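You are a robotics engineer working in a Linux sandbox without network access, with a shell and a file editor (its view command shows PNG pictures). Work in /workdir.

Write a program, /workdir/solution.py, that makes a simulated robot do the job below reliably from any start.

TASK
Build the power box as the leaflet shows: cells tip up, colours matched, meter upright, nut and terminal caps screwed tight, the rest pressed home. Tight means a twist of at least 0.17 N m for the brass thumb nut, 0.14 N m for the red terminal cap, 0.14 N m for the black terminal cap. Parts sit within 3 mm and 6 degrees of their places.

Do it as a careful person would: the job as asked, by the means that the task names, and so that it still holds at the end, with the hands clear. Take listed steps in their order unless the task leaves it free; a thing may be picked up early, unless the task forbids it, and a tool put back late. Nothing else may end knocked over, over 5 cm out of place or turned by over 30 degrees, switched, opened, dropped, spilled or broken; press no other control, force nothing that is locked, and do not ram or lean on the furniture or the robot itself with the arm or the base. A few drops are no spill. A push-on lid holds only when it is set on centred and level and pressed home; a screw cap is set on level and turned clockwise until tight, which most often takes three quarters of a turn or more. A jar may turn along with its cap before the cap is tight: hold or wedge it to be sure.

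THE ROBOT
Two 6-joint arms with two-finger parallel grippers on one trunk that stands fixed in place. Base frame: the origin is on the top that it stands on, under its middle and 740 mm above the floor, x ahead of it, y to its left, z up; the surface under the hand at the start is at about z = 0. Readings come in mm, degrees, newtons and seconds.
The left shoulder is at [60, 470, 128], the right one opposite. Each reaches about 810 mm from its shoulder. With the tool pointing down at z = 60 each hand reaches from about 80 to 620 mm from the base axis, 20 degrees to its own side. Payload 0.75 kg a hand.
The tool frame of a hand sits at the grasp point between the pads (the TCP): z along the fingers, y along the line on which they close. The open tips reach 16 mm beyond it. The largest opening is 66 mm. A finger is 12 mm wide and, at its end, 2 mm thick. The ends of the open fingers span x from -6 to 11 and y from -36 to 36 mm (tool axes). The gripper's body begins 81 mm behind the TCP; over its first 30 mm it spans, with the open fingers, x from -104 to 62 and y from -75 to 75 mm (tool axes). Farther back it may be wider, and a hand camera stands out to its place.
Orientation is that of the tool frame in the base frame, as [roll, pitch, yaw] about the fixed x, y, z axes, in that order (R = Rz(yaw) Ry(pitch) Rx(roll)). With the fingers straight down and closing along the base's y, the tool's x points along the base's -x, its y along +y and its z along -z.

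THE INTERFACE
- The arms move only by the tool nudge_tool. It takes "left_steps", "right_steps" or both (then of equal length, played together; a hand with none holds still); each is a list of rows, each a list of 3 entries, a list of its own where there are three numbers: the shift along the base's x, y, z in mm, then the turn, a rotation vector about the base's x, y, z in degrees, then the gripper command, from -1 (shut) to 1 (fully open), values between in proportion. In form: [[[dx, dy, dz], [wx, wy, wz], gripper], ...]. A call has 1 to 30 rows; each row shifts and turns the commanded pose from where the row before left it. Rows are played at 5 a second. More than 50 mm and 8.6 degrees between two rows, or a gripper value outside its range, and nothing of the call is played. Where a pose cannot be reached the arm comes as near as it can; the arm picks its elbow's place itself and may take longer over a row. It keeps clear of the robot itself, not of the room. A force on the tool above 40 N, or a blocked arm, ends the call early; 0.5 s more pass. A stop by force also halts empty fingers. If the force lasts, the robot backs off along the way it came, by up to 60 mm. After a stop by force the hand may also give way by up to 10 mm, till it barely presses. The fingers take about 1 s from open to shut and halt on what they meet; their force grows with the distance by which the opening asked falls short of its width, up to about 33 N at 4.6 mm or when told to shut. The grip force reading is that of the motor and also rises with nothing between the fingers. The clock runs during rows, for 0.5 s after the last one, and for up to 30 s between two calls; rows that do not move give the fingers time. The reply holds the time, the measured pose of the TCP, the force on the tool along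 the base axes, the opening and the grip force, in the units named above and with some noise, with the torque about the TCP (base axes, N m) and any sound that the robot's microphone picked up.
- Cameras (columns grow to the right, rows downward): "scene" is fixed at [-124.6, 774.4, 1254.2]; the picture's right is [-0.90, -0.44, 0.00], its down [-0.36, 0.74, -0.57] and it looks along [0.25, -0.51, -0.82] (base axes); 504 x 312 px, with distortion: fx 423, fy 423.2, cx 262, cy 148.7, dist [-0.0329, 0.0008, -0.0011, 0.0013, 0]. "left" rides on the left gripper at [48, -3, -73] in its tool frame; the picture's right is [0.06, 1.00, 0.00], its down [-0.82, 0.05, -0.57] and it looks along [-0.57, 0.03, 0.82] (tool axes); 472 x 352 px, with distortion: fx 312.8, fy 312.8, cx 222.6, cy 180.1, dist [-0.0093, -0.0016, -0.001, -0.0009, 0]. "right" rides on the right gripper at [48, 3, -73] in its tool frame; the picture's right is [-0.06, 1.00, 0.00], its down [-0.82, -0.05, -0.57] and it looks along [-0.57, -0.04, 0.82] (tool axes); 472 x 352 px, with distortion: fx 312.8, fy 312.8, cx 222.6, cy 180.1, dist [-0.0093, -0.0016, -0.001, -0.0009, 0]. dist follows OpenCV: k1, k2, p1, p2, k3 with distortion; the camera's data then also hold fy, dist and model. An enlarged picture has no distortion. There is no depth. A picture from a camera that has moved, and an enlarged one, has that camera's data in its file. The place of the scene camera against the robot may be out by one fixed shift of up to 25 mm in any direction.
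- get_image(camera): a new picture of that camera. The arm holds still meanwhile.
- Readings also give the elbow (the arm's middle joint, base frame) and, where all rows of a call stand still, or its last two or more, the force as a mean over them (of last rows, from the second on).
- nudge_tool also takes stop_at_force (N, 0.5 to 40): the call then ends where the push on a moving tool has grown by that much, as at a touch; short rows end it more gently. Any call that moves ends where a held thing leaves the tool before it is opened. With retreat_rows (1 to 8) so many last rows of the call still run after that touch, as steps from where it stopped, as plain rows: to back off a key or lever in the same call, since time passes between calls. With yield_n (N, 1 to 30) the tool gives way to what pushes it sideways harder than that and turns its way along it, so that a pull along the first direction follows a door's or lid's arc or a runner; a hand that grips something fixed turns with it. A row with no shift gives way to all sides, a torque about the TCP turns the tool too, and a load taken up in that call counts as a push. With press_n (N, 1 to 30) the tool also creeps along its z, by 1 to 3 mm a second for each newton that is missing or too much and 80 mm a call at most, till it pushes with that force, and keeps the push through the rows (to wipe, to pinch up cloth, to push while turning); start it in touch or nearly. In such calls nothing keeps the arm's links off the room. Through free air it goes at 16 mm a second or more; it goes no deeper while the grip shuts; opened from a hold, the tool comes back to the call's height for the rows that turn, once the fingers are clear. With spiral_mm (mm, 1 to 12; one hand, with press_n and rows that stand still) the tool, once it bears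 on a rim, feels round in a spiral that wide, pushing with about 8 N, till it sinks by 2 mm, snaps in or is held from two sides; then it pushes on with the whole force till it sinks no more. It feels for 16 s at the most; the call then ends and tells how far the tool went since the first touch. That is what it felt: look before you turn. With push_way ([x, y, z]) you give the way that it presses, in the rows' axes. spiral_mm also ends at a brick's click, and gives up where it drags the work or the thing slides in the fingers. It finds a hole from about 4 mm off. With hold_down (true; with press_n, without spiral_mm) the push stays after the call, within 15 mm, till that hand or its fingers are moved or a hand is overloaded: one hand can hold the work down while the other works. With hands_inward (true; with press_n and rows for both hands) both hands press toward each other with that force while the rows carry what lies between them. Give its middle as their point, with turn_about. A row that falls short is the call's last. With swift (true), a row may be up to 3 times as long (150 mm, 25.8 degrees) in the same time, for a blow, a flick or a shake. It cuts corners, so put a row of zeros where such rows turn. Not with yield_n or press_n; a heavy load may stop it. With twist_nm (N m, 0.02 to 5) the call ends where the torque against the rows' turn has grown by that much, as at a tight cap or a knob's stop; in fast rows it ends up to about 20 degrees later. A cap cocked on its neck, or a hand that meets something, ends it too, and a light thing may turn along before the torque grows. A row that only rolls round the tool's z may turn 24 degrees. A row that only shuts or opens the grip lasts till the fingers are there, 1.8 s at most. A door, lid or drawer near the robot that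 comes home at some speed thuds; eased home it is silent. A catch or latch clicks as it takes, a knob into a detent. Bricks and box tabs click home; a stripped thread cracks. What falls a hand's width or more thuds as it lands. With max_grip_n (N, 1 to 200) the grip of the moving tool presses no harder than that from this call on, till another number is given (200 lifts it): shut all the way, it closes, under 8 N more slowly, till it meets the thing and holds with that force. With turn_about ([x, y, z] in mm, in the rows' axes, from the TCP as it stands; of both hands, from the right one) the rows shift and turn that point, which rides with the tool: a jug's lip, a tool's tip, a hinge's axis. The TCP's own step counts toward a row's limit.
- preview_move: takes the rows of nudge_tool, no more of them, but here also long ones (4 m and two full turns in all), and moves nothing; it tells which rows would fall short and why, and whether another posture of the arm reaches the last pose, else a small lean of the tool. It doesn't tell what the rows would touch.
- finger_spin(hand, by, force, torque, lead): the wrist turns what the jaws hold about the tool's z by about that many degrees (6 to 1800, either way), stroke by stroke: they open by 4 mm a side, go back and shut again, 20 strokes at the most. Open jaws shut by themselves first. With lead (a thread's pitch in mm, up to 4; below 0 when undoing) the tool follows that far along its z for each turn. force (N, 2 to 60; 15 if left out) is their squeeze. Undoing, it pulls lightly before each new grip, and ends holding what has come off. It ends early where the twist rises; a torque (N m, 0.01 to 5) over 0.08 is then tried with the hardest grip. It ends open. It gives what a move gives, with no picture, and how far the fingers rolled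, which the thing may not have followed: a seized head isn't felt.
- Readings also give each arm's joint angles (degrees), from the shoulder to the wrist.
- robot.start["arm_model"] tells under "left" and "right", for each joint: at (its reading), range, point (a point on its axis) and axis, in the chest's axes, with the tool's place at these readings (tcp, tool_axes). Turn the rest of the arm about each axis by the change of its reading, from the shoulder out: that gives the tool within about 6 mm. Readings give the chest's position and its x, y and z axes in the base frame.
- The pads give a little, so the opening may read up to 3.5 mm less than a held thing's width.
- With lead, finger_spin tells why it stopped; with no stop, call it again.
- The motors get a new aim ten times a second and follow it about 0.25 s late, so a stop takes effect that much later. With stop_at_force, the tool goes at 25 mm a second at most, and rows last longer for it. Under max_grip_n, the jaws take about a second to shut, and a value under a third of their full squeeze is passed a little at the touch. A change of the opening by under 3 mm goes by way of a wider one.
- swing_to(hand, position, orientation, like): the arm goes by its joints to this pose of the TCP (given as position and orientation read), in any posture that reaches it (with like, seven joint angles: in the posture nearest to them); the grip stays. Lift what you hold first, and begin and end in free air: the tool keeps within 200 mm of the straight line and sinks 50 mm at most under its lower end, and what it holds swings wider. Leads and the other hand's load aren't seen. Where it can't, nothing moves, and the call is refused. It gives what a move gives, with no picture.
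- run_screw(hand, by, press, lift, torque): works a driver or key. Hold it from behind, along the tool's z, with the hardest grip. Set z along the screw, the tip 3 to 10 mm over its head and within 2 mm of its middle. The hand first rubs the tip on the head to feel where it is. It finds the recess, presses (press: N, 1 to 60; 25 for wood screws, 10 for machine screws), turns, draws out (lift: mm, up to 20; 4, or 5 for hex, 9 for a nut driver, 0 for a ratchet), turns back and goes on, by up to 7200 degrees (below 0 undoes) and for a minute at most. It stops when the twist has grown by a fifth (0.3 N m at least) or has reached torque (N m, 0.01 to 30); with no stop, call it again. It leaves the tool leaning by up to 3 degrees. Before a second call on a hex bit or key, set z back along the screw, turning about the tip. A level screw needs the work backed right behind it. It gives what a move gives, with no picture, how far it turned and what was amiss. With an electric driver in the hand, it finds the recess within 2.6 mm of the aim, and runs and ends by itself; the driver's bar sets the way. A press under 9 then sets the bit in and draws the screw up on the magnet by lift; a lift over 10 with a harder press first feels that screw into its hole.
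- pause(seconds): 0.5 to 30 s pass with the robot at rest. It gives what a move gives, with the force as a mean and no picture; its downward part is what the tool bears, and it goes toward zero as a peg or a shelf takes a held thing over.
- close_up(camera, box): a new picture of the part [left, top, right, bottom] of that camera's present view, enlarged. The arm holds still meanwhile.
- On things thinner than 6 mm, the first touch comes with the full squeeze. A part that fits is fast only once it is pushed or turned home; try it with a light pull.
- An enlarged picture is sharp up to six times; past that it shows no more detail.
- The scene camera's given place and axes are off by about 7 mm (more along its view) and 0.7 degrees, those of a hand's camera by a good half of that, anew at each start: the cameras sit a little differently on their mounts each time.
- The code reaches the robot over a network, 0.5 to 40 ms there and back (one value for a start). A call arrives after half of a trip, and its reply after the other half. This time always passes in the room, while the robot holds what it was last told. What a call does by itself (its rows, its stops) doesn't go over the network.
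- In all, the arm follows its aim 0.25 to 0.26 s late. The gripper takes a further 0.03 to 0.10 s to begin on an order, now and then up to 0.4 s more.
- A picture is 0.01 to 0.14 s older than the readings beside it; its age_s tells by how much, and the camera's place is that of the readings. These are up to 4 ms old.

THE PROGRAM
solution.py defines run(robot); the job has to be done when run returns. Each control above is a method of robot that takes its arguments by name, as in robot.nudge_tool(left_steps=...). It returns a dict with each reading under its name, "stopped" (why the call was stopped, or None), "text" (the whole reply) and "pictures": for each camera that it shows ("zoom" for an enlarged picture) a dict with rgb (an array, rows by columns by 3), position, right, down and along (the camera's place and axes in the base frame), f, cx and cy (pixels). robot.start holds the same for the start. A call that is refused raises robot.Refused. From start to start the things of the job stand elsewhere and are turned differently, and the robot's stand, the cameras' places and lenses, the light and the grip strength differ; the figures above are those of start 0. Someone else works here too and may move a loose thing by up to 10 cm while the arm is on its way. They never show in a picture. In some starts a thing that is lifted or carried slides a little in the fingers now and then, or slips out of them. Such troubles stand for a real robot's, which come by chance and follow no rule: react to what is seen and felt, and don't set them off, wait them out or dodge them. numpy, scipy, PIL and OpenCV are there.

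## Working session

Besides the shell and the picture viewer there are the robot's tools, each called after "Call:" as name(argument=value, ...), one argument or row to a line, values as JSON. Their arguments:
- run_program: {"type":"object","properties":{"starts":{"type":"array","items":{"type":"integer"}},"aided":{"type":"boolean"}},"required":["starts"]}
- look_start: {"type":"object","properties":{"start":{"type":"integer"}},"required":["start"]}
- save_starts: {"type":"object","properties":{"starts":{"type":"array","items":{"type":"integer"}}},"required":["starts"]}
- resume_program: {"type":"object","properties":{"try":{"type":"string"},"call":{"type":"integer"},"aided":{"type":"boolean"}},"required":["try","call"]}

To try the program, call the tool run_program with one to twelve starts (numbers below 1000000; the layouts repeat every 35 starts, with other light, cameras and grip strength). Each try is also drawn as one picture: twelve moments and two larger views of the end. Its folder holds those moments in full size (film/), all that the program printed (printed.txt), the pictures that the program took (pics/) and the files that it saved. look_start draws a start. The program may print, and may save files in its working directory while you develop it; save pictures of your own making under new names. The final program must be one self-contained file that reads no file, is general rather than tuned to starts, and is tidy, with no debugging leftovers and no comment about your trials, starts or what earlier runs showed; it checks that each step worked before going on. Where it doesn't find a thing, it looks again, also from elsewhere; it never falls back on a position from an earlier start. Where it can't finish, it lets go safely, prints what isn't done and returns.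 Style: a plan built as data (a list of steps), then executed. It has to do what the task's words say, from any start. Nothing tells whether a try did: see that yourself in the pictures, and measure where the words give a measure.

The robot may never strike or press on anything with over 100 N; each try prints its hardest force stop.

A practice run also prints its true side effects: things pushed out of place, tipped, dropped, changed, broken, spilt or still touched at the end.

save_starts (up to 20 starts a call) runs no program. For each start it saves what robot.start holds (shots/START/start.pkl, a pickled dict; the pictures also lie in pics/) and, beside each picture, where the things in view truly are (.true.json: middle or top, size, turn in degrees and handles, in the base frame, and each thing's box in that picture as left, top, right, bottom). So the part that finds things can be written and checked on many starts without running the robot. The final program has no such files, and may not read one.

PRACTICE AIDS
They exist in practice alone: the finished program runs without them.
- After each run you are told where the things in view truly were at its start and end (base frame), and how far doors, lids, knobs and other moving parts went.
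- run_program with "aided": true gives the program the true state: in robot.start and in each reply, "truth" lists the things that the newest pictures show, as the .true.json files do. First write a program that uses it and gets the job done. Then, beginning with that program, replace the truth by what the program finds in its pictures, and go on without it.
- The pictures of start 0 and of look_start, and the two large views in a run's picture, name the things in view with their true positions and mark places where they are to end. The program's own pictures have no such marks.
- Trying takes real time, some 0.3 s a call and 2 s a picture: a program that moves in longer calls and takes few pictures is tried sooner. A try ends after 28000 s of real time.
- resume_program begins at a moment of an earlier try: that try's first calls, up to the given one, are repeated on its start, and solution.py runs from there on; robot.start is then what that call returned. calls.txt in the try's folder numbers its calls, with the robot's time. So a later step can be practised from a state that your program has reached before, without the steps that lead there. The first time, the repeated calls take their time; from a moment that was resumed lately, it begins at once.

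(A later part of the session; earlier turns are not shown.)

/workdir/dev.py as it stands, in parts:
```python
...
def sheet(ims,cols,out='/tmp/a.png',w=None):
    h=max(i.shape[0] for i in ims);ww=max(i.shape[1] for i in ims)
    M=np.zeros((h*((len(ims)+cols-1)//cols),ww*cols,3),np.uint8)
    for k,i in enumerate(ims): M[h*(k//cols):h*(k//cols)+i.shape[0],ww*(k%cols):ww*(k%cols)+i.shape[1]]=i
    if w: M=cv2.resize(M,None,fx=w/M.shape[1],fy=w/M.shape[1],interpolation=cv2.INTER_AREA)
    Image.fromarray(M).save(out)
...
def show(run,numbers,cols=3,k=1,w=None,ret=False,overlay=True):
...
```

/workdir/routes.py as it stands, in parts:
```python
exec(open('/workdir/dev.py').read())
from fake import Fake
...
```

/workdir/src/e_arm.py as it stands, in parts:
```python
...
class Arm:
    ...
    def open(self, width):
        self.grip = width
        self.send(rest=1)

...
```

```bash
cd /workdir; cat > st <<'EOF'
#!/bin/bash
# st RUNPREFIX : one line a step: taps, troubles
for d in runs/$1*; do echo -n "${d#runs/}: "; awk '/=====/{printf "| %s%s@%s ",substr($5,1,3),substr($6,1,1),$1} /SUNK/{printf "t"} /spiralled/{printf "S"} / put /{printf "P"} /PRESSED/{printf "p"} / stroke [0-9]+ /{printf "w"} / survey /{printf "?"} /heard: pop/{printf "(pop)"} /heard: thud/{printf "(thud)"} /crack/{printf "(CRACK)"} /passed its limit/&&!/TROUBLE|GAVE/{printf "(F)"} /TROUBLE/{s=$0;sub(/.*TROUBLE (the )?/,"",s);printf "[%s:%s]",$1,substr(s,1,ENVIRON["W"]?ENVIRON["W"]:26)} /GAVE UP/{printf "GAVEUP"} END{print " end@"$1}' $d/log.txt; done
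EOF
chmod +x st; ./st 025; grep -h TIPS runs/025*/log.txt
```

```text
025_start1: ?| redf@187 Pt| bluf@238 t| yelf@273 ttttSttttp| rel@425 tt| rel@471 ttttt| cha@549 PttttStp| hoo@659 tpp end@710
025_start10: ?| hoo@125 tp| kno@164 ttttStt(F)t(F)(F)(F)t(pop)(F)(F)(F)t[326:right arm was stopped: out][327:there is no place to lay t][328:there is no place to lay t][329:there is no place to lay t][330:there is no place to lay t][330:there is no place to lay t][330:there is no place to lay t]GAVEUP end@330
025_start13: ?| hoo@133 ttp| kno@189 [193:knob is not where it was s]?[219:knob cannot be brought to ]P[239:knob cannot be brought to ]P[259:knob cannot be brought to ]Pttt| out@334 tp| met@385 t| redc@412 ttttStttttSttt[582:red cap did not go in]P[593:red cap is not where it wa]?ttt(pop)twwwww| blac@744 tt(pop)tw(pop)w(pop)ww(pop)wp end@886
025_start14: ?| redf@145 t| bluf@178 tt| yelf@223 t| rel@249 t| rel@277 PttttSt| cha@372 P[395:no free way for the right ]P[410:no free way for the right ]P[433:no free way for the right ](F)P[452:no free way for the right ]P[467:no free way for the right ]P[486:no free way for the right ]P[501:no free way for the right ]GAVEUPP| hoo@510 tpp end@557
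025_start18: ?| cel@165 t| cel@197 t| cel@232 [239:cell slipped out of the fi]?t| cel@283 t| cel@312 [320:cell slipped out of the fi]?t| cel@357 P[374:cell is not where it was s]?(F)[395:left arm was stopped: stop][402:cell is not between the fi][408:cell is not between the fi](F)[413:left arm was stopped: stop][420:cell is not between the fi](F)[425:left arm was stopped: stop]GAVEUP| pla@426 ttttSt| nut@497 ttwwwwwww end@606
025_start2: ?| cel@112 t| cel@141 [148:cell slipped out of the fi]?t| cel@183 t| cel@210 t| cel@242 t| cel@272 t| pla@304 Ptt| nut@360 [363:nut is not where it was se]?tttwwwwwww end@501
025_start20: ?| redf@190 ttttStttttSttt[390:red fuse did not go in]PttttSt| bluf@476 ttttp| yelf@587 [599:yellow fuse cannot be brou]Ptttttttp| rel@730 t| rel@761 ??[1007:no relay was found][1007:no relay was found][1007:no relay was found][1007:no relay was found][1007:no relay was found][1007:no relay was found][1007:no relay was found]GAVEUP| cha@1007 ??[1266:no charger was found][1266:no charger was found][1266:no charger was found][1266:no charger was found][1266:no charger was found][1266:no charger was found][1266:no charger was found]GAVEUP| hoo@1266 tpp end@1321
025_start26: ?| cel@196 t| cel@225 t| cel@262 [270:cell slipped out of the fi]?t| cel@328 t| cel@362 [371:cell slipped out of the fi]?P[399:cell slipped out of the fi]?Pt| cel@595 ??[861:no cell was found][861:no cell was found][861:no cell was found][861:no cell was found][861:no cell was found][861:no cell was found][861:no cell was found]GAVEUP| pla@861 t| nut@894 twwwwwww end@990
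025_start32: ?| redf@205 t| bluf@240 t| yelf@273 t| rel@303 t| rel@338 ttt| cha@405 PPtttp| hoo@487 tpp end@538
025_start4: ?| hoo@129 tp| kno@171 tt| out@224 t| met@255 t| redc@282 ttttSt(pop)wwwww| blac@440 [443:black cap is not where it ]?[603:left arm was stopped: out ]ttttStttttSttt[823:black cap did not go in]Ptt(pop)wwwwwp end@954
025_start5: ?| cel@148 t| cel@180 t| cel@215 ttttt| cel@287 t| cel@322 tt| cel@374 t| pla@403 Pt| nut@443 twwwwwww end@547
025_start8: ?| hoo@110 tp| kno@155 t| out@192 t| met@230 tp| redc@282 tttttt[401:right arm was stopped: out](pop)[402:there is no place to lay t][403:there is no place to lay t][404:there is no place to lay t][405:there is no place to lay t][406:there is no place to lay t][407:there is no place to lay t]GAVEUP end@407
 119  116.6 TIPS 0 0.06 [173.24 251.68   0.42] 1.3
 124  123.2 TIPS 30 0.54 [173.25 249.73   1.63] 5.98
 127  126.7 TIPS 0 0.06 [158.2  221.33   0.86] -1.59
 132  133.4 TIPS 30 0.54 [158.38 220.03   2.13] 4.57
 123  111.2 TIPS 0 0.06 [157.11 223.82   0.69] -2.08
 128  117.8 TIPS 30 0.55 [157.44 219.9    1.37] 4.82
 104  110.4 TIPS 0 0.07 [ 97.65 281.77   0.76] 5.41
 109  117.0 TIPS 30 0.55 [ 97.66 280.52   2.26] 1.0
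```

```bash
cd /workdir && cat > taps <<'EOF'
#!/bin/bash
for d in runs/$1*; do awk -v d=${d#*start} -v m=${2:-3} 'function out(){if(n>=m)print d,name,"ray",ray,s;n=0;s=""} /=====|TROUBLE/{out()} / route /{ray=$(NF-2)" "$(NF-1)" "$NF;gsub(/[^-0-9. ]/,"",ray)} /SUNK/{l=$0;sub(/.*\[/,"",l);split(l,a," ");name=$4;n++;s=s" ("a[1]","a[2]" "int(a[3]+.5)")"} END{out()}' $d/log.txt; done
EOF
chmod +x taps; ./taps 025 3 | cut -c1-250; grep -h " sink " runs/025*/log.txt | awk '$4>0{k=($6<1.2)?"free":"held";n[k]++;s[k]+=$8;q[k]+=$8*$8} END{for(k in n)print k,n[k],s[k]/n[k],sqrt(q[k]/n[k]-(s[k]/n[k])^2)}'
```

```text
1 yellow ray -179.9 -36.0 -4.0  (0.8,-0.8 8) (0.8,0.9 8) (0.2,0.4 8) (-1.5,-1.6 9) (0.4,-8.8 0) (-0.4,-1.0 6) (-1.2,0.2 2) (-0.3,-2.2 0)
1 relay ray -180.0 17.6 -93.9  (0.4,-0.0 7) (-0.0,-0.1 7) (-0.5,0.6 7) (-1.4,1.2 9) (-0.1,0.1 6)
1 charger ray -179.6 36.1 176.5  (0.3,-0.3 10) (0.4,0.1 9) (-0.4,0.3 10) (0.4,-0.8 10) (0.1,-1.0 6)
10 knob ray 179.9 0.0 -164.9  (0.1,-0.6 13) (0.2,-0.2 13) (0.1,0.0 12) (-0.0,0.1 12) (-6.3,-2.1 4) (-2.7,-1.7 8) (-2.2,1.1 19) (14.9,4.8 47) (-4.2,15.1 64)
13 knob ray 180.0 9.0 -105.1  (1.3,1.0 10) (0.7,1.6 12) (2.4,0.5 7)
13 red ray 179.6 -63.2 -14.8  (0.8,1.4 20) (-0.2,1.2 20) (0.4,-0.0 19) (0.5,0.5 19) (12.3,-8.3 5) (0.5,0.7 18) (0.0,-1.4 17) (0.7,-1.3 16) (-1.6,-1.8 13) (2.4,-3.6 12) (0.0,0.4 18) (0.0,-1.5 15)
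13 red ray 179.0 -35.8 -15.5  (-1.4,3.3 11) (-1.3,1.1 12) (-0.3,1.4 17) (-0.5,-0.1 8)
13 black ray -179.8 -36.1 30.7  (0.3,0.2 14) (-1.1,0.5 11) (1.1,-0.5 5)
14 relay ray -180.0 0.0 -178.5  (0.5,0.7 7) (0.3,0.9 7) (-1.7,-0.6 11) (1.7,1.1 7) (1.1,1.1 2)
18 plate ray 179.9 18.1 -90.4  (0.3,0.4 20) (-0.6,0.5 20) (-0.3,0.0 20) (1.0,0.5 20) (-1.6,-1.8 -1)
2 nut ray 179.9 8.6 120.6  (-0.2,-0.6 11) (1.9,0.5 11) (0.9,1.2 8)
20 red ray 180.0 0.0 51.5  (-0.5,0.5 13) (0.9,-0.5 12) (-1.5,-1.0 13) (-1.7,-1.0 13) (-0.4,-3.0 10) (-0.6,-1.5 11) (-0.1,0.3 10) (-0.6,4.6 10) (-5.1,2.0 6) (0.2,-1.8 4) (1.3,1.0 15) (-1.3,2.9 11)
20 red ray -179.9 8.6 -128.7  (0.0,-0.2 8) (-0.1,0.1 8) (0.0,0.5 8) (0.1,0.1 9) (-0.2,1.3 1)
20 blue ray -180.0 -9.1 -38.8  (-2.9,2.2 7) (-3.2,1.3 5) (9.0,-1.8 16) (2.7,4.1 4)
20 yellow ray -179.8 -45.1 141.7  (1.7,2.4 18) (1.4,2.9 17) (1.2,1.7 14) (0.3,1.5 13) (-0.5,0.2 7) (-0.2,1.7 2) (-0.2,-1.2 -4)
32 relay ray -179.7 9.1 91.1  (2.2,1.6 12) (2.0,-0.1 12) (0.3,-1.0 6)
32 charger ray -179.8 35.7 -178.9  (0.0,-0.6 9) (-0.2,0.4 10) (0.6,-0.6 8)
4 red ray 179.4 -9.2 -88.7  (0.8,-0.2 9) (-1.4,-0.5 14) (-2.4,-1.9 13) (0.9,-1.2 12) (1.3,0.5 4)
4 black ray 179.7 -63.1 -103.4  (4.2,-1.2 19) (2.3,-0.6 18) (1.2,0.1 16) (1.3,0.6 15) (8.1,9.8 4) (0.7,-3.0 9) (1.0,0.9 9) (-0.7,-0.0 10) (-0.3,-2.1 10) (4.3,8.2 2) (-3.1,-1.7 11) (0.7,-0.0 8)
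5 cell ray -179.8 -17.9 -115.7  (-0.2,-0.4 16) (0.0,0.8 16) (1.3,-0.3 16) (-3.1,1.7 13) (-1.1,0.9 0)
8 red ray -179.8 -53.8 30.6  (-3.6,8.4 17) (3.6,0.8 16) (-0.4,3.7 14) (3.1,1.9 11) (1.3,-9.7 -7) (-5.9,-12.3 11)
free 63 0.610476 2.35124
held 239 4.76167 5.53391
```

```bash
cd /workdir && grep -h -E "route (red|black) cap|locate (red|black) cap" runs/025_start{13,4,8}/log.txt | cut -c1-190; Q=1 W=130 X="witness|sight|gauge|TRUTH| sink " ./lg 025_start10 "SUNK knob 3" "SUNK knob 7"
```

```text
 412  371.8 route red cap 116 [('left', '[188.7 21.8 27.7 | -163.1 26.9 128.5]', '[374.1 53.4 133.5 | 179.6 -63.2 -14.8]')]
 412  371.8 route red cap 89 [('left', '[186.5 17.5 23.4 | 180.0 27.9 121.0]', '[389.5 60.2 131.1 | -179.6 -63.3 -90.6]')]
 412  371.8 route red cap 116 [('left', '[188.7 21.8 27.7 | -163.1 26.9 128.5]', '[374.1 53.4 133.5 | 179.6 -63.2 -14.8]')]
 412  371.8 route red cap 116 [('left', '[188.7 21.8 27.7 | -163.1 26.9 128.5]', '[374.1 53.4 133.5 | 179.6 -63.2 -14.8]')]
 415  379.0   locate red cap view 190 0.63 1.0 known 0.7 best red cap 0.69 [-1.39  4.12 -3.32 -1.08 -0.49 -4.01]
 591  525.3 route red cap 74 [('left', '[163.0 216.2 22.4 | 180.0 36.0 30.0]', '[381.1 48.8 132.4 | 178.8 -53.6 -0.1]')]
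 593  528.5   locate red cap view 235 0.11 1.0 known 0.7 best red cap 0.17 [-31.21 -10.11   0.2   -0.02   0.02  -5.62]
 601  532.8 route red cap 94 [('left', '[87.6 175.5 28.2 | 163.4 25.4 -123.3]', '[376.2 53.0 133.2 | 178.3 -62.8 -14.5]')]
 601  532.8 route red cap 82 [('left', '[85.0 179.5 23.8 | -180.0 26.4 -115.8]', '[380.5 48.8 130.7 | 178.4 -62.6 0.4]')]
 601  532.8 route red cap 87 [('left', '[87.5 178.3 23.4 | 163.4 25.4 -123.3]', '[380.5 48.8 130.7 | 178.4 -62.6 0.4]')]
 603  541.9   locate red cap view 242 0.62 1.0 known 0.67 best red cap 0.72 [   0.44    0.07    1.63    1.44    3.88 -177.17]
 603  541.9 route red cap 68 [('left', '[89.3 188.3 23.3 | -179.6 50.7 67.2]', '[383.3 51.0 135.3 | 179.0 -35.8 -15.5]')]
 606  549.9   locate red cap view 243 0.75 1.0 known 0.72 best red cap 0.81 [ 2.27  8.15 -0.19  2.89 -1.26 -0.57]
 744  685.9 route black cap 62 [('right', '[302.8 -273.3 18.0 | 179.4 -35.6 -152.8]', '[438.9 29.7 137.9 | -179.8 -36.1 30.7]')]
 747  691.9   locate black cap view 280 0.48 1.0 known 0.53 best black cap 0.54 [-0.14 -0.11  0.62  0.05  0.46  6.44]
 282  237.2 route red cap 142 [('right', '[93.8 54.3 22.6 | -180.0 -7.4 -166.6]', '[162.1 -111.4 22.5 | 180.0 -9.0 -120.0]'), ('right', '[156.3 -121.4 20.5 | 180.0 54.0 -120.0]', '[304.8 43.
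 282  237.2 route red cap 142 [('right', '[93.8 54.3 22.6 | -180.0 -7.4 -166.6]', '[162.1 -111.4 22.5 | 180.0 -9.0 -120.0]'), ('right', '[156.3 -121.4 20.5 | 180.0 54.0 -120.0]', '[304.8 43.
 282  237.2 route red cap 142 [('right', '[93.8 54.3 22.6 | -180.0 -7.4 -166.6]', '[162.1 -111.4 22.5 | 180.0 -9.0 -120.0]'), ('right', '[156.3 -121.4 20.5 | 180.0 54.0 -120.0]', '[304.8 43.
 282  237.2 route red cap 142 [('right', '[93.8 54.3 22.6 | -180.0 -7.4 -166.6]', '[162.1 -111.4 22.5 | 180.0 -9.0 -120.0]'), ('right', '[156.3 -121.4 20.5 | 180.0 54.0 -120.0]', '[304.8 43.
 284  242.1   locate red cap view 150 0.48 1.0 known 0.66 best red cap 0.65 [  -0.82   -2.64   -2.02 -126.47  -14.3   113.16]
 284  242.1 route red cap 42 [('left', '[92.4 51.7 20.8 | -179.1 -4.4 -165.9]', '[310.7 54.1 138.4 | 179.4 -9.2 -88.7]')]
 287  250.3   locate red cap view 151 0.57 1.0 known 0.66 best red cap 0.63 [ 0.3   1.03 -0.19 -1.6  -1.94 -0.95]
 440  398.2 route black cap 75 [('right', '[163.8 -26.7 21.1 | 180.0 53.9 -120.4]', '[364.5 44.4 136.6 | -179.9 -35.8 46.3]')]
 443  405.6   locate black cap view 191 0.34 0.82 known 0.57 best black cap 0.4 [ -5.96 -10.26  -1.72   0.76  -0.43   0.86]
 598  547.9 route black cap 80 [('left', '[163.8 -25.5 21.6 | 159.3 42.7 100.2]', '[361.1 52.8 135.2 | 179.8 -44.9 -13.5]')]
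 601  553.8   locate black cap view 304 0.51 1.0 known 0.49 best black cap 0.57 [-7.14  2.51 -1.08 -0.58 -0.3   6.91]
 604  558.5 route black cap 91 [('left', '[162.3 -23.4 21.8 | -163.3 26.2 129.1]', '[373.0 61.2 131.9 | 179.7 -63.1 -103.4]')]
 604  558.5 route black cap 82 [('right', '[158.2 -22.2 20.8 | 179.9 45.2 121.5]', '[361.2 47.9 135.2 | 179.9 -44.8 16.4]')]
 604  558.5 route black cap 90 [('left', '[162.3 -23.4 21.8 | -163.3 26.2 129.1]', '[373.0 61.2 131.9 | 179.7 -63.1 -103.4]')]
 606  561.6   locate black cap view 305 0.55 1.0 known 0.57 best black cap 0.61 [ 1.66  1.56 -0.58 -1.2  -0.69 -1.51]
 831  744.4 route black cap 69 [('left', '[156.2 207.3 21.5 | 180.0 45.0 -120.0]', '[361.0 53.4 134.1 | 179.9 -44.9 -13.4]')]
 833  745.8   locate black cap view 356 0.5 1.0 known 0.61 best black cap 0.56 [ -6.98 -11.8   -2.38   0.43  -0.27  -2.2 ]
 833  745.8 route black cap 70 [('left', '[149.0 195.5 19.1 | -180.0 45.5 -122.2]', '[361.0 53.4 134.1 | 179.9 -44.9 -13.4]')]
 835  747.2   locate black cap view 357 0.47 1.0 known 0.61 best black cap 0.54 [  0.49   2.69   0.28 -93.77 -43.45  88.02]
 835  747.2 route black cap 37 [('left', '[153.2 202.8 21.2 | -178.9 9.3 113.0]', '[370.9 50.7 139.3 | -179.9 8.9 136.6]')]
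 837  752.1   locate black cap view 358 0.44 1.0 known 0.61 best black cap 0.5 [ 0.14 -0.62  0.07 -0.52 -0.43 -8.64]
 282  262.9 route red cap 79 [('right', '[320.9 -214.4 22.6 | 180.0 36.6 89.3]', '[308.7 109.1 132.8 | -179.8 -53.8 30.6]')]
 284  269.0   locate red cap view 131 0.59 1.0 known 0.67 best red cap 0.65 [ 0.23  3.79 -2.39  1.07  0.03  0.9 ]
 226 207.2 SUNK knob 3 -0.37 [-0.0 0.1 12.4 | 1.2 -1.6 0.0]
 237 214.2 over [-1.4 -0.1 18.6 | 0.7 -2.1 0.1] [-1.25 -0.25]
 242 225.3 > r{10, 'press_n': 8, 'spiral_mm': 4, 'push_way': [0, 0, -1]} [209.85 -71.26 140.44] F [4.6 9.2 7.4] M [-0.37, 0.02, 0.
 242 225.3 spiralled
 242 225.3 SUNK knob 4 7.78 [-6.3 -2.1 4.2 | 2.5 -2.7 -0.4]
 243 226.2 pushed 4.0 [-6.6 -2.6 4.8 | -0.6 0.2 0.1] 4.54
 244 227.2 pushed 7.5 [-6.5 -2.5 4.4 | -0.8 0.2 0.2] 10.43
 245 228.1 pushed 11.0 [-6.7 -2.4 3.6 | -0.8 0.2 0.2] 13.91
 246 229.0 pushed 14.5 [-7.1 -2.2 2.9 | -0.7 0.4 0.1] 16.97
 249 229.7 entered [-1.4 0.5 5.9 | 14.1 -39.7 -3.0] []
 261 237.0 over [-2.9 -1.8 8.9 | 18.0 -57.9 -2.7] [1.25 0.5 ]
 263 237.9 SUNK knob 5 3.67 [-2.7 -1.7 8.3 | 18.0 -57.9 -2.8]
 264 240.1 pushed 4.0 [-12.7 -3.4 -0.6 | -0.6 -0.9 -2.2] 14.04
 265 241.0 pushed 4.0 [-13.0 -3.5 -0.7 | -0.6 -1.1 -2.7] 24.89
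 266 241.9 pushed 7.5 [-13.1 -3.7 -0.9 | -0.6 -1.1 -3.2] 34.61
 267 242.8 > r{2} [205.9 -73.63 132.24] F [ 0.6 -5.1 0. ] M [0.06, 0.08, 0.21] w 19.6 31.7 STOP stopped in row 2 (right hand): the
 267 242.8 pushed 11.0 [-13.6 -3.4 -0.1 | -0.3 -0.9 -3.4] -1.95
 268 243.8 pushed 14.5 [-13.5 -3.9 -0.5 | -0.5 -1.6 -2.8] 19.87
 271 244.5 entered [-4.9 -0.9 9.5 | 14.2 -45.4 -9.3] []
 283 251.9 over [0.2 7.5 67.7 | -0.5 -30.4 -1.8] [1.25 0.5 ]
 286 256.1 SUNK knob 6 -6.54 [-2.2 1.1 18.5 | 8.6 -27.8 -5.9]
 297 263.3 over [-0.4 17.0 90.6 | -0.4 -37.2 7.6] [1.25 0.5 ]
 299 267.2 > r{18} [185.54 -80.13 157.49] F [ 0.6 -1.1 -0.7] M [0.01, 0.03, -0.08] w 19.4 32.6 STOP stopped in row 17 (right hand)
 300 269.2 > r{9} [184.35 -80.68 158.69] F [ 0.2 -1.9 -0.4] M [-0.08, 0.23, 0.02] w 19.4 31.7 STOP stopped in row 8 (right hand): 
 301 271.1 > r{9} [182.75 -81.23 159.67] F [ 1.1 -3.3 2.7] M [-0.26, 0.57, 0.17] w 19.4 32.3 STOP stopped in row 8 (right hand): t
 302 272.0 SUNK knob 7 -35.02 [14.9 4.8 47.0 | 7.1 -32.7 4.6]
```

```bash
cd /workdir && cat > /tmp/v.py <<'EOF'
exec(open('/workdir/dev.py').read())
ims=[]
for a in sys.argv[2:]:
    r,ns=a.split(':');ov=not ns.endswith('n');ims+=show(r.replace('_','_start'),[int(n) for n in ns.rstrip('n').split(',')],ret=True,overlay=ov)
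c=int(sys.argv[1]);sheet(ims,c,w=min(1400,472*c))
EOF
cp /tmp/v.py v.py; grep -E "gauge view|witness|between" runs/025_start10/log.txt | awk '$1>164&&$1<200' | cut -c1-150; grep -E "gauge view|witness|between" runs/025_start13/log.txt | awk '$1>412&&$1<440' | cut -c1-150;  ./py v.py 4 025_13:190,280n 025_4:150,305,357n 025_8:131n 025_13:235,243n
```

```text
 169  167.4   between view 98 0.67 1.0 [ 0.05  0.33  0.45  0.06 -0.21 -2.09]
 175  173.1   gauge view 101 0.52 141 [-0.2  -0.49 -0.11  0.34  0.08  0.04] loose 0.52 [-0.13 -0.49 -0.25  0.33  0.06  0.05]
 178  174.9   gauge view 102 0.52 141 [-0.04 -0.31 -0.04  0.03  0.18  0.13] loose 0.53 [ 0.02 -0.31 -0.18  0.03  0.17 -1.44]
 182  176.6   witness over 104
 186  180.0   gauge view 105 0.55 141 [ 0.03  0.14  0.02  0.05 -0.09 -0.01] loose 0.55 [ 0.03  0.14  0.02  0.03 -0.09  0.04]
 196  186.0   witness over 107
 419  382.4   between view 191 0.53 1.0 [-0.47 -0.46 -0.05  0.4   0.19 -1.38]
 425  390.5   gauge view 194 0.11 165 [-1.13  0.23 -0.64  0.12 -0.54  2.74] loose 0.3 [  0.97   2.27   0.66   0.9  -28.93   3.32]
 428  393.4   gauge view 195 0.33 162 [ 0.3  -1.36  0.18  0.01  0.25  0.22] loose 0.35 [ 0.14 -1.4   0.45 -0.02  0.43 -0.41]
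 432  395.1   witness over 197
 436  398.6   gauge view 198 0.41 166 [ 0.06 -0.55  0.06 -0.04  0.56  0.1 ] loose 0.41 [-0.13 -0.56  0.33  0.01  0.85  0.23]
 439  399.6   witness over 200
```

View /tmp/a.png

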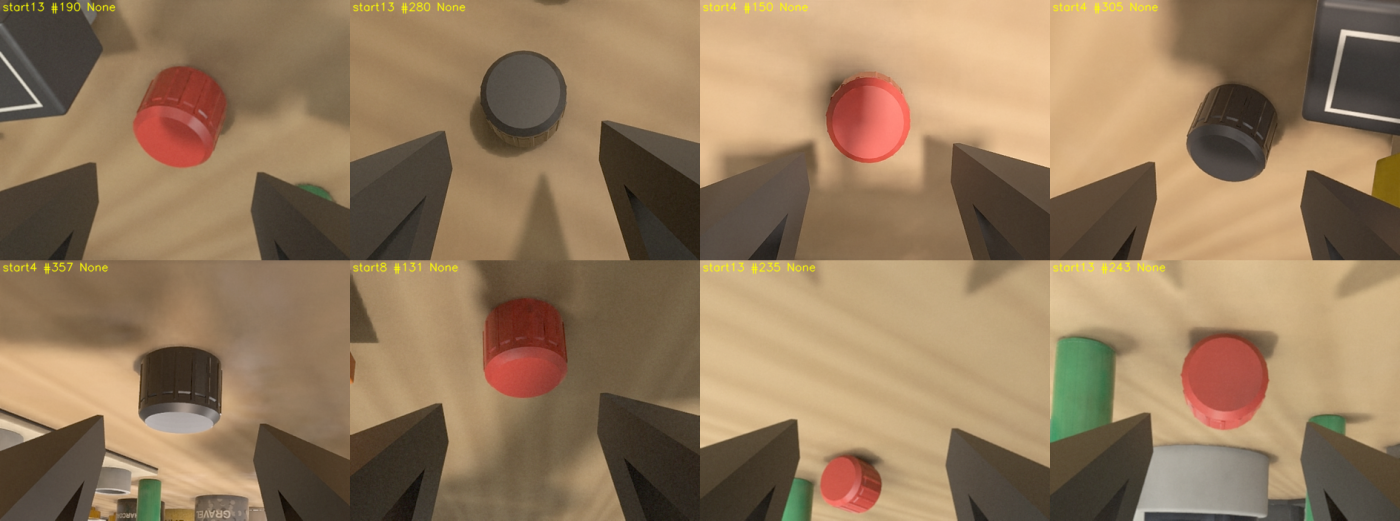

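```bash
cd /workdir && for s in 2 18 26; do grep -B4 "TROUBLE the cell slipped" runs/025_start$s/log.txt | grep -E " > |travel" | sed -E 's/ +/ /g; s/F \[.*\] w/w/; s/> nudge_//' | cut -c1-175; done;  ./py v.py 4 025_10:98,102,103,104,105,106,107 025_13:191
```

```text
 147 134.0  {'left_steps': 1} [235.63 146.04 62.75] w 16.9 32.8 
 147 134.0 travel left [-61.27 22.5 68.85 6.64 81.27 -23.84] level 70 slack 4.45
 148 136.0  {'left_steps': 7} [312.32 50.45 170.31] w 0.0 26.1 STOP stopped in row 7 (left hand): the held thing left the tool; the commanded pose is now the measured one stop
 238 207.3  {'left_steps': 1} [466.56 221.18 68.3 ] w 17.0 33.6 
 238 207.3 travel left [-54.03 26.83 60.61 2.26 84.33 6.67] level 0 slack 9.07
 239 209.4  {'left_steps': 8} [386.09 70.46 171.78] w 0.0 25.5 STOP stopped in row 8 (left hand): the held thing left the tool; the commanded pose is now the measured one stop
 319 282.2  {'left_steps': 1} [495.98 175.89 20.73] w 17.0 32.6 
 319 282.2 travel left [-83.29 42.24 64.29 -16.45 55.83 47.87] level 130 slack 4.05
 320 284.4  {'left_steps': 23} [438.68 82.84 135.81] w 0.0 25.6 STOP stopped in row 9 (left hand): the held thing left the tool; the commanded pose is now the measured one sto
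 269 251.5  {'left_steps': 1} [379.53 108.06 75.61] w 16.8 22.6 
 269 251.5 travel left [-50.88 41.48 36.35 -10.18 78.33 26.39] level 100 slack 4.03
 270 253.5  {'left_steps': 9} [415.47 12.22 182.56] w 0.0 17.9 STOP stopped in row 8 (left hand): the held thing left the tool; the commanded pose is now the measured one stop
 370 346.3  {'right_steps': 1} [119.28 -29.85 22.32] w 17.2 23.4 
 370 346.3 travel right [ 66.92 10.15 108.57 -80.1 40.43 -78.85] level 100 slack 4.18
 371 348.5  {'right_steps': 30} [175.73 -29.83 124.4 ] w 0.0 17.9 STOP stopped in row 8 (right hand): the held thing left the tool; the commanded pose is now the measured one 
 398 382.3  {'right_steps': 1} [146.49 -50.07 20.49] w 17.2 23.2 
 398 382.3 travel right [ 58.41 7.57 100.91 -28.36 33.16 -141.28] level 130 slack 4.97
 399 386.3  {'right_steps': 21} [313.73 -55.31 160.16] w 0.0 18.2 STOP stopped in row 17 (right hand): the held thing left the tool; the commanded pose is now the measured one
```

View /tmp/a.png

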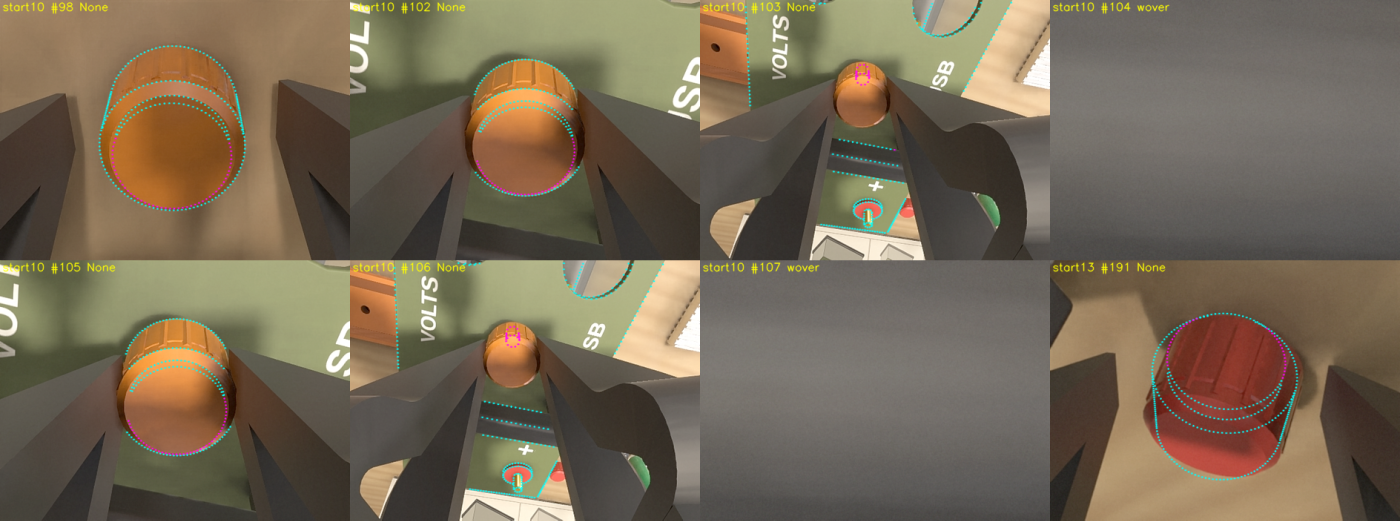

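```bash
cd /workdir && for s in 2 5 18 26 1 20; do echo -n "$s: "; awk '/ locate /{n=$4} /gripped/{g=1} g&&/gauge view/{l=$0;sub(/.*loose/,"",l);gsub(/[][]/,"",l);split(l,a," ");printf "%s(%.1f,%.1f,%.0f°) ",substr(n,1,3),a[2],a[4],a[6];g=0}' runs/025_start$s/log.txt; echo; done; grep -l "left the tool" runs/0{13,14,15,16,17,18,21}*/log.txt; grep -c gripped runs/01[3-8]*/log.txt | grep -v ":0" | sed 's/runs.//;s/.log.txt//' | tr '\n' ' '; Q=1 W=150 X="witness|sight|gauge|TRUTH| sink |survey|travel" ./lg 025_start18 "^ 357" "^ 403"
```

```text
2: cel(0.2,-1.0,0°) cel(0.7,-1.0,-0°) cel(0.2,0.2,0°) cel(-0.1,-0.0,0°) cel(0.7,-1.8,-0°) cel(5.5,4.5,35°) hoo(0.2,-0.3,-0°) pla(1.8,2.0,1°) nut(0.7,-0.4,-0°) 
5: cel(0.7,0.9,0°) cel(0.6,0.5,0°) cel(-0.0,-0.4,-4°) cel(0.8,0.6,-0°) cel(1.7,2.4,3°) cel(0.1,0.0,0°) hoo(0.4,-0.2,-0°) pla(-1.0,-0.0,-0°) nut(-0.2,-0.1,1°) 
18: cel(1.0,-0.8,0°) cel(0.8,-0.8,-0°) cel(0.7,0.6,0°) cel(0.4,0.3,-0°) cel(-0.1,-0.0,-0°) yel(0.3,0.3,-0°) pla(-1.7,-0.3,0°) nut(-1.4,-0.5,1°) 
26: cel(1.1,-0.9,-0°) cel(-0.1,-0.0,0°) cel(0.5,0.3,0°) cel(-0.8,-0.5,-3°) cel(-0.4,-0.3,0°) cel(1.8,0.2,-2°) cel(0.2,0.1,-0°) pla(-0.0,-0.0,0°) nut(0.0,-0.1,2°) 
1: red(-0.7,0.5,0°) red(-0.9,-0.6,1°) blu(0.4,0.3,0°) yel(0.2,0.5,-1°) rel(0.2,-0.9,-0°) rel(-0.3,-0.3,-0°) cha(0.5,0.4,-0°) cha(-0.3,-0.3,-0°) hoo(0.0,0.1,-0°) 
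20: red(-0.7,-0.5,-1°) red(0.0,-0.5,2°) blu(-0.2,-0.0,14°) yel(2.6,1.9,-23°) yel(0.1,0.1,1°) rel(-0.7,-0.5,0°) hoo(0.8,0.6,-0°) 
runs/014_start0/log.txt
runs/016_start3/log.txt
013_start1:4 013_start9:4 014_start0:3 014_start1:6 014_start10:6 014_start11:1 014_start3:6 014_start4:6 014_start5:2 014_start6:2 014_start8:5 014_start9:7  357 320.7 INSPECT cell view 196 0.6 119 [-0.5 0.4 1.4 | 1.7 0.4 -0.1] []
 357 320.7 ===== 5 cell
 357 320.7 route cell 154 [('left', '[256.2 396.8 16.8 | 171.7 -20.1 90.4]', '[164.0 131.4 18.7 | 180.0 -18.0 150.0]'), ('left', '[144.1 142.8 20.7 | 
 357 320.7 route cell 78 [('left', '[259.8 419.5 19.7 | -170.2 42.3 94.7]', '[306.2 3.0 88.0 | -179.9 -45.0 14.6]')]
 357 320.7 route yellow fuse 31 [('left', '[295.7 409.5 33.3 | -179.9 -8.5 143.6]', '[367.7 427.5 33.6 | -179.9 -8.5 143.6]')]
 359 327.6 locate yellow fuse view 197 0.69 1.0 known 0.64 best yellow fuse 0.75 [ 0.32 0.65 0.08 0.07 -0.12 0.77]
 364 331.4 between view 198 0.65 1.0 [ 0.77 0.02 0.46 -0.09 -0.38 -0.06]
 365 332.4 gripped 7.8 of 9
 370 337.3 put [367.0 429.4 0.1 | -0.3 0.1 53.9] [364.5 429.7 0.1 | -0.5 0.1 53.6]
 372 339.6 route cell 78 [('left', '[259.8 419.5 19.7 | -170.2 42.3 94.7]', '[306.2 3.0 88.0 | -179.9 -45.0 14.6]')]
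 374 343.9 locate cell view 200 0.25 1.0 known 0.72 best cell 0.31 [ 2.12 -10.45 2.46 3.17 -0.2 -1.53]
 374 343.9 TROUBLE the cell is not where it was seen
 390 349.5 route cell 88 [('left', '[258.5 421.9 19.4 | -179.6 -40.9 -93.1]', '[309.7 3.9 91.6 | 179.9 45.0 -165.4]')]
 390 349.5 route cell 88 [('left', '[258.5 421.9 19.4 | -179.6 -40.9 -93.1]', '[309.7 3.9 91.6 | 179.9 45.0 -165.4]')]
 390 349.5 route cell 88 [('left', '[258.5 421.9 19.4 | -179.6 -40.9 -93.1]', '[309.7 3.9 91.6 | 179.9 45.0 -165.4]')]
 393 362.9 locate cell view 215 0.74 0.86 known 0.66 best cell 0.8 [ 0.68 0.61 -1.29 0.6 0.5 1.11]
 395 364.9 > l{4} [270.34 448.1 42.96] F [ 0.5 -0.8 2.6] M [1.28, -0.23, 0.35] w 29.9 0.1 STOP stopped in row 3 (left hand): the force on the tool pas
 395 364.9 TROUBLE the left arm was stopped: stopped in row 3 (left hand): the force on the tool passed its limit at 41 N (the readings are from after
 396 366.2 route cell 92 [('left', '[258.1 406.1 19.4 | -179.7 31.3 88.4]', '[307.5 3.4 75.4 | -179.8 -54.0 14.5]')]
 396 366.2 route cell 92 [('left', '[258.1 406.1 19.4 | -179.7 31.3 88.4]', '[307.5 3.4 75.4 | -179.8 -54.0 14.5]')]
 396 366.2 route cell 92 [('left', '[258.1 406.1 19.4 | -179.7 31.3 88.4]', '[307.5 3.4 75.4 | -179.8 -54.0 14.5]')]
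 398 374.4 locate cell view 216 0.64 1.0 known 0.8 best cell 0.7 [ 0.93 0.44 2.18 -3.42 0.1 0.43]
 402 377.7 between view 217 0.1 1.0 [-3.6 -5.53 -0.13 -1.45 0.1 -2.87]
 402 377.7 TROUBLE the cell is not between the fingers
```

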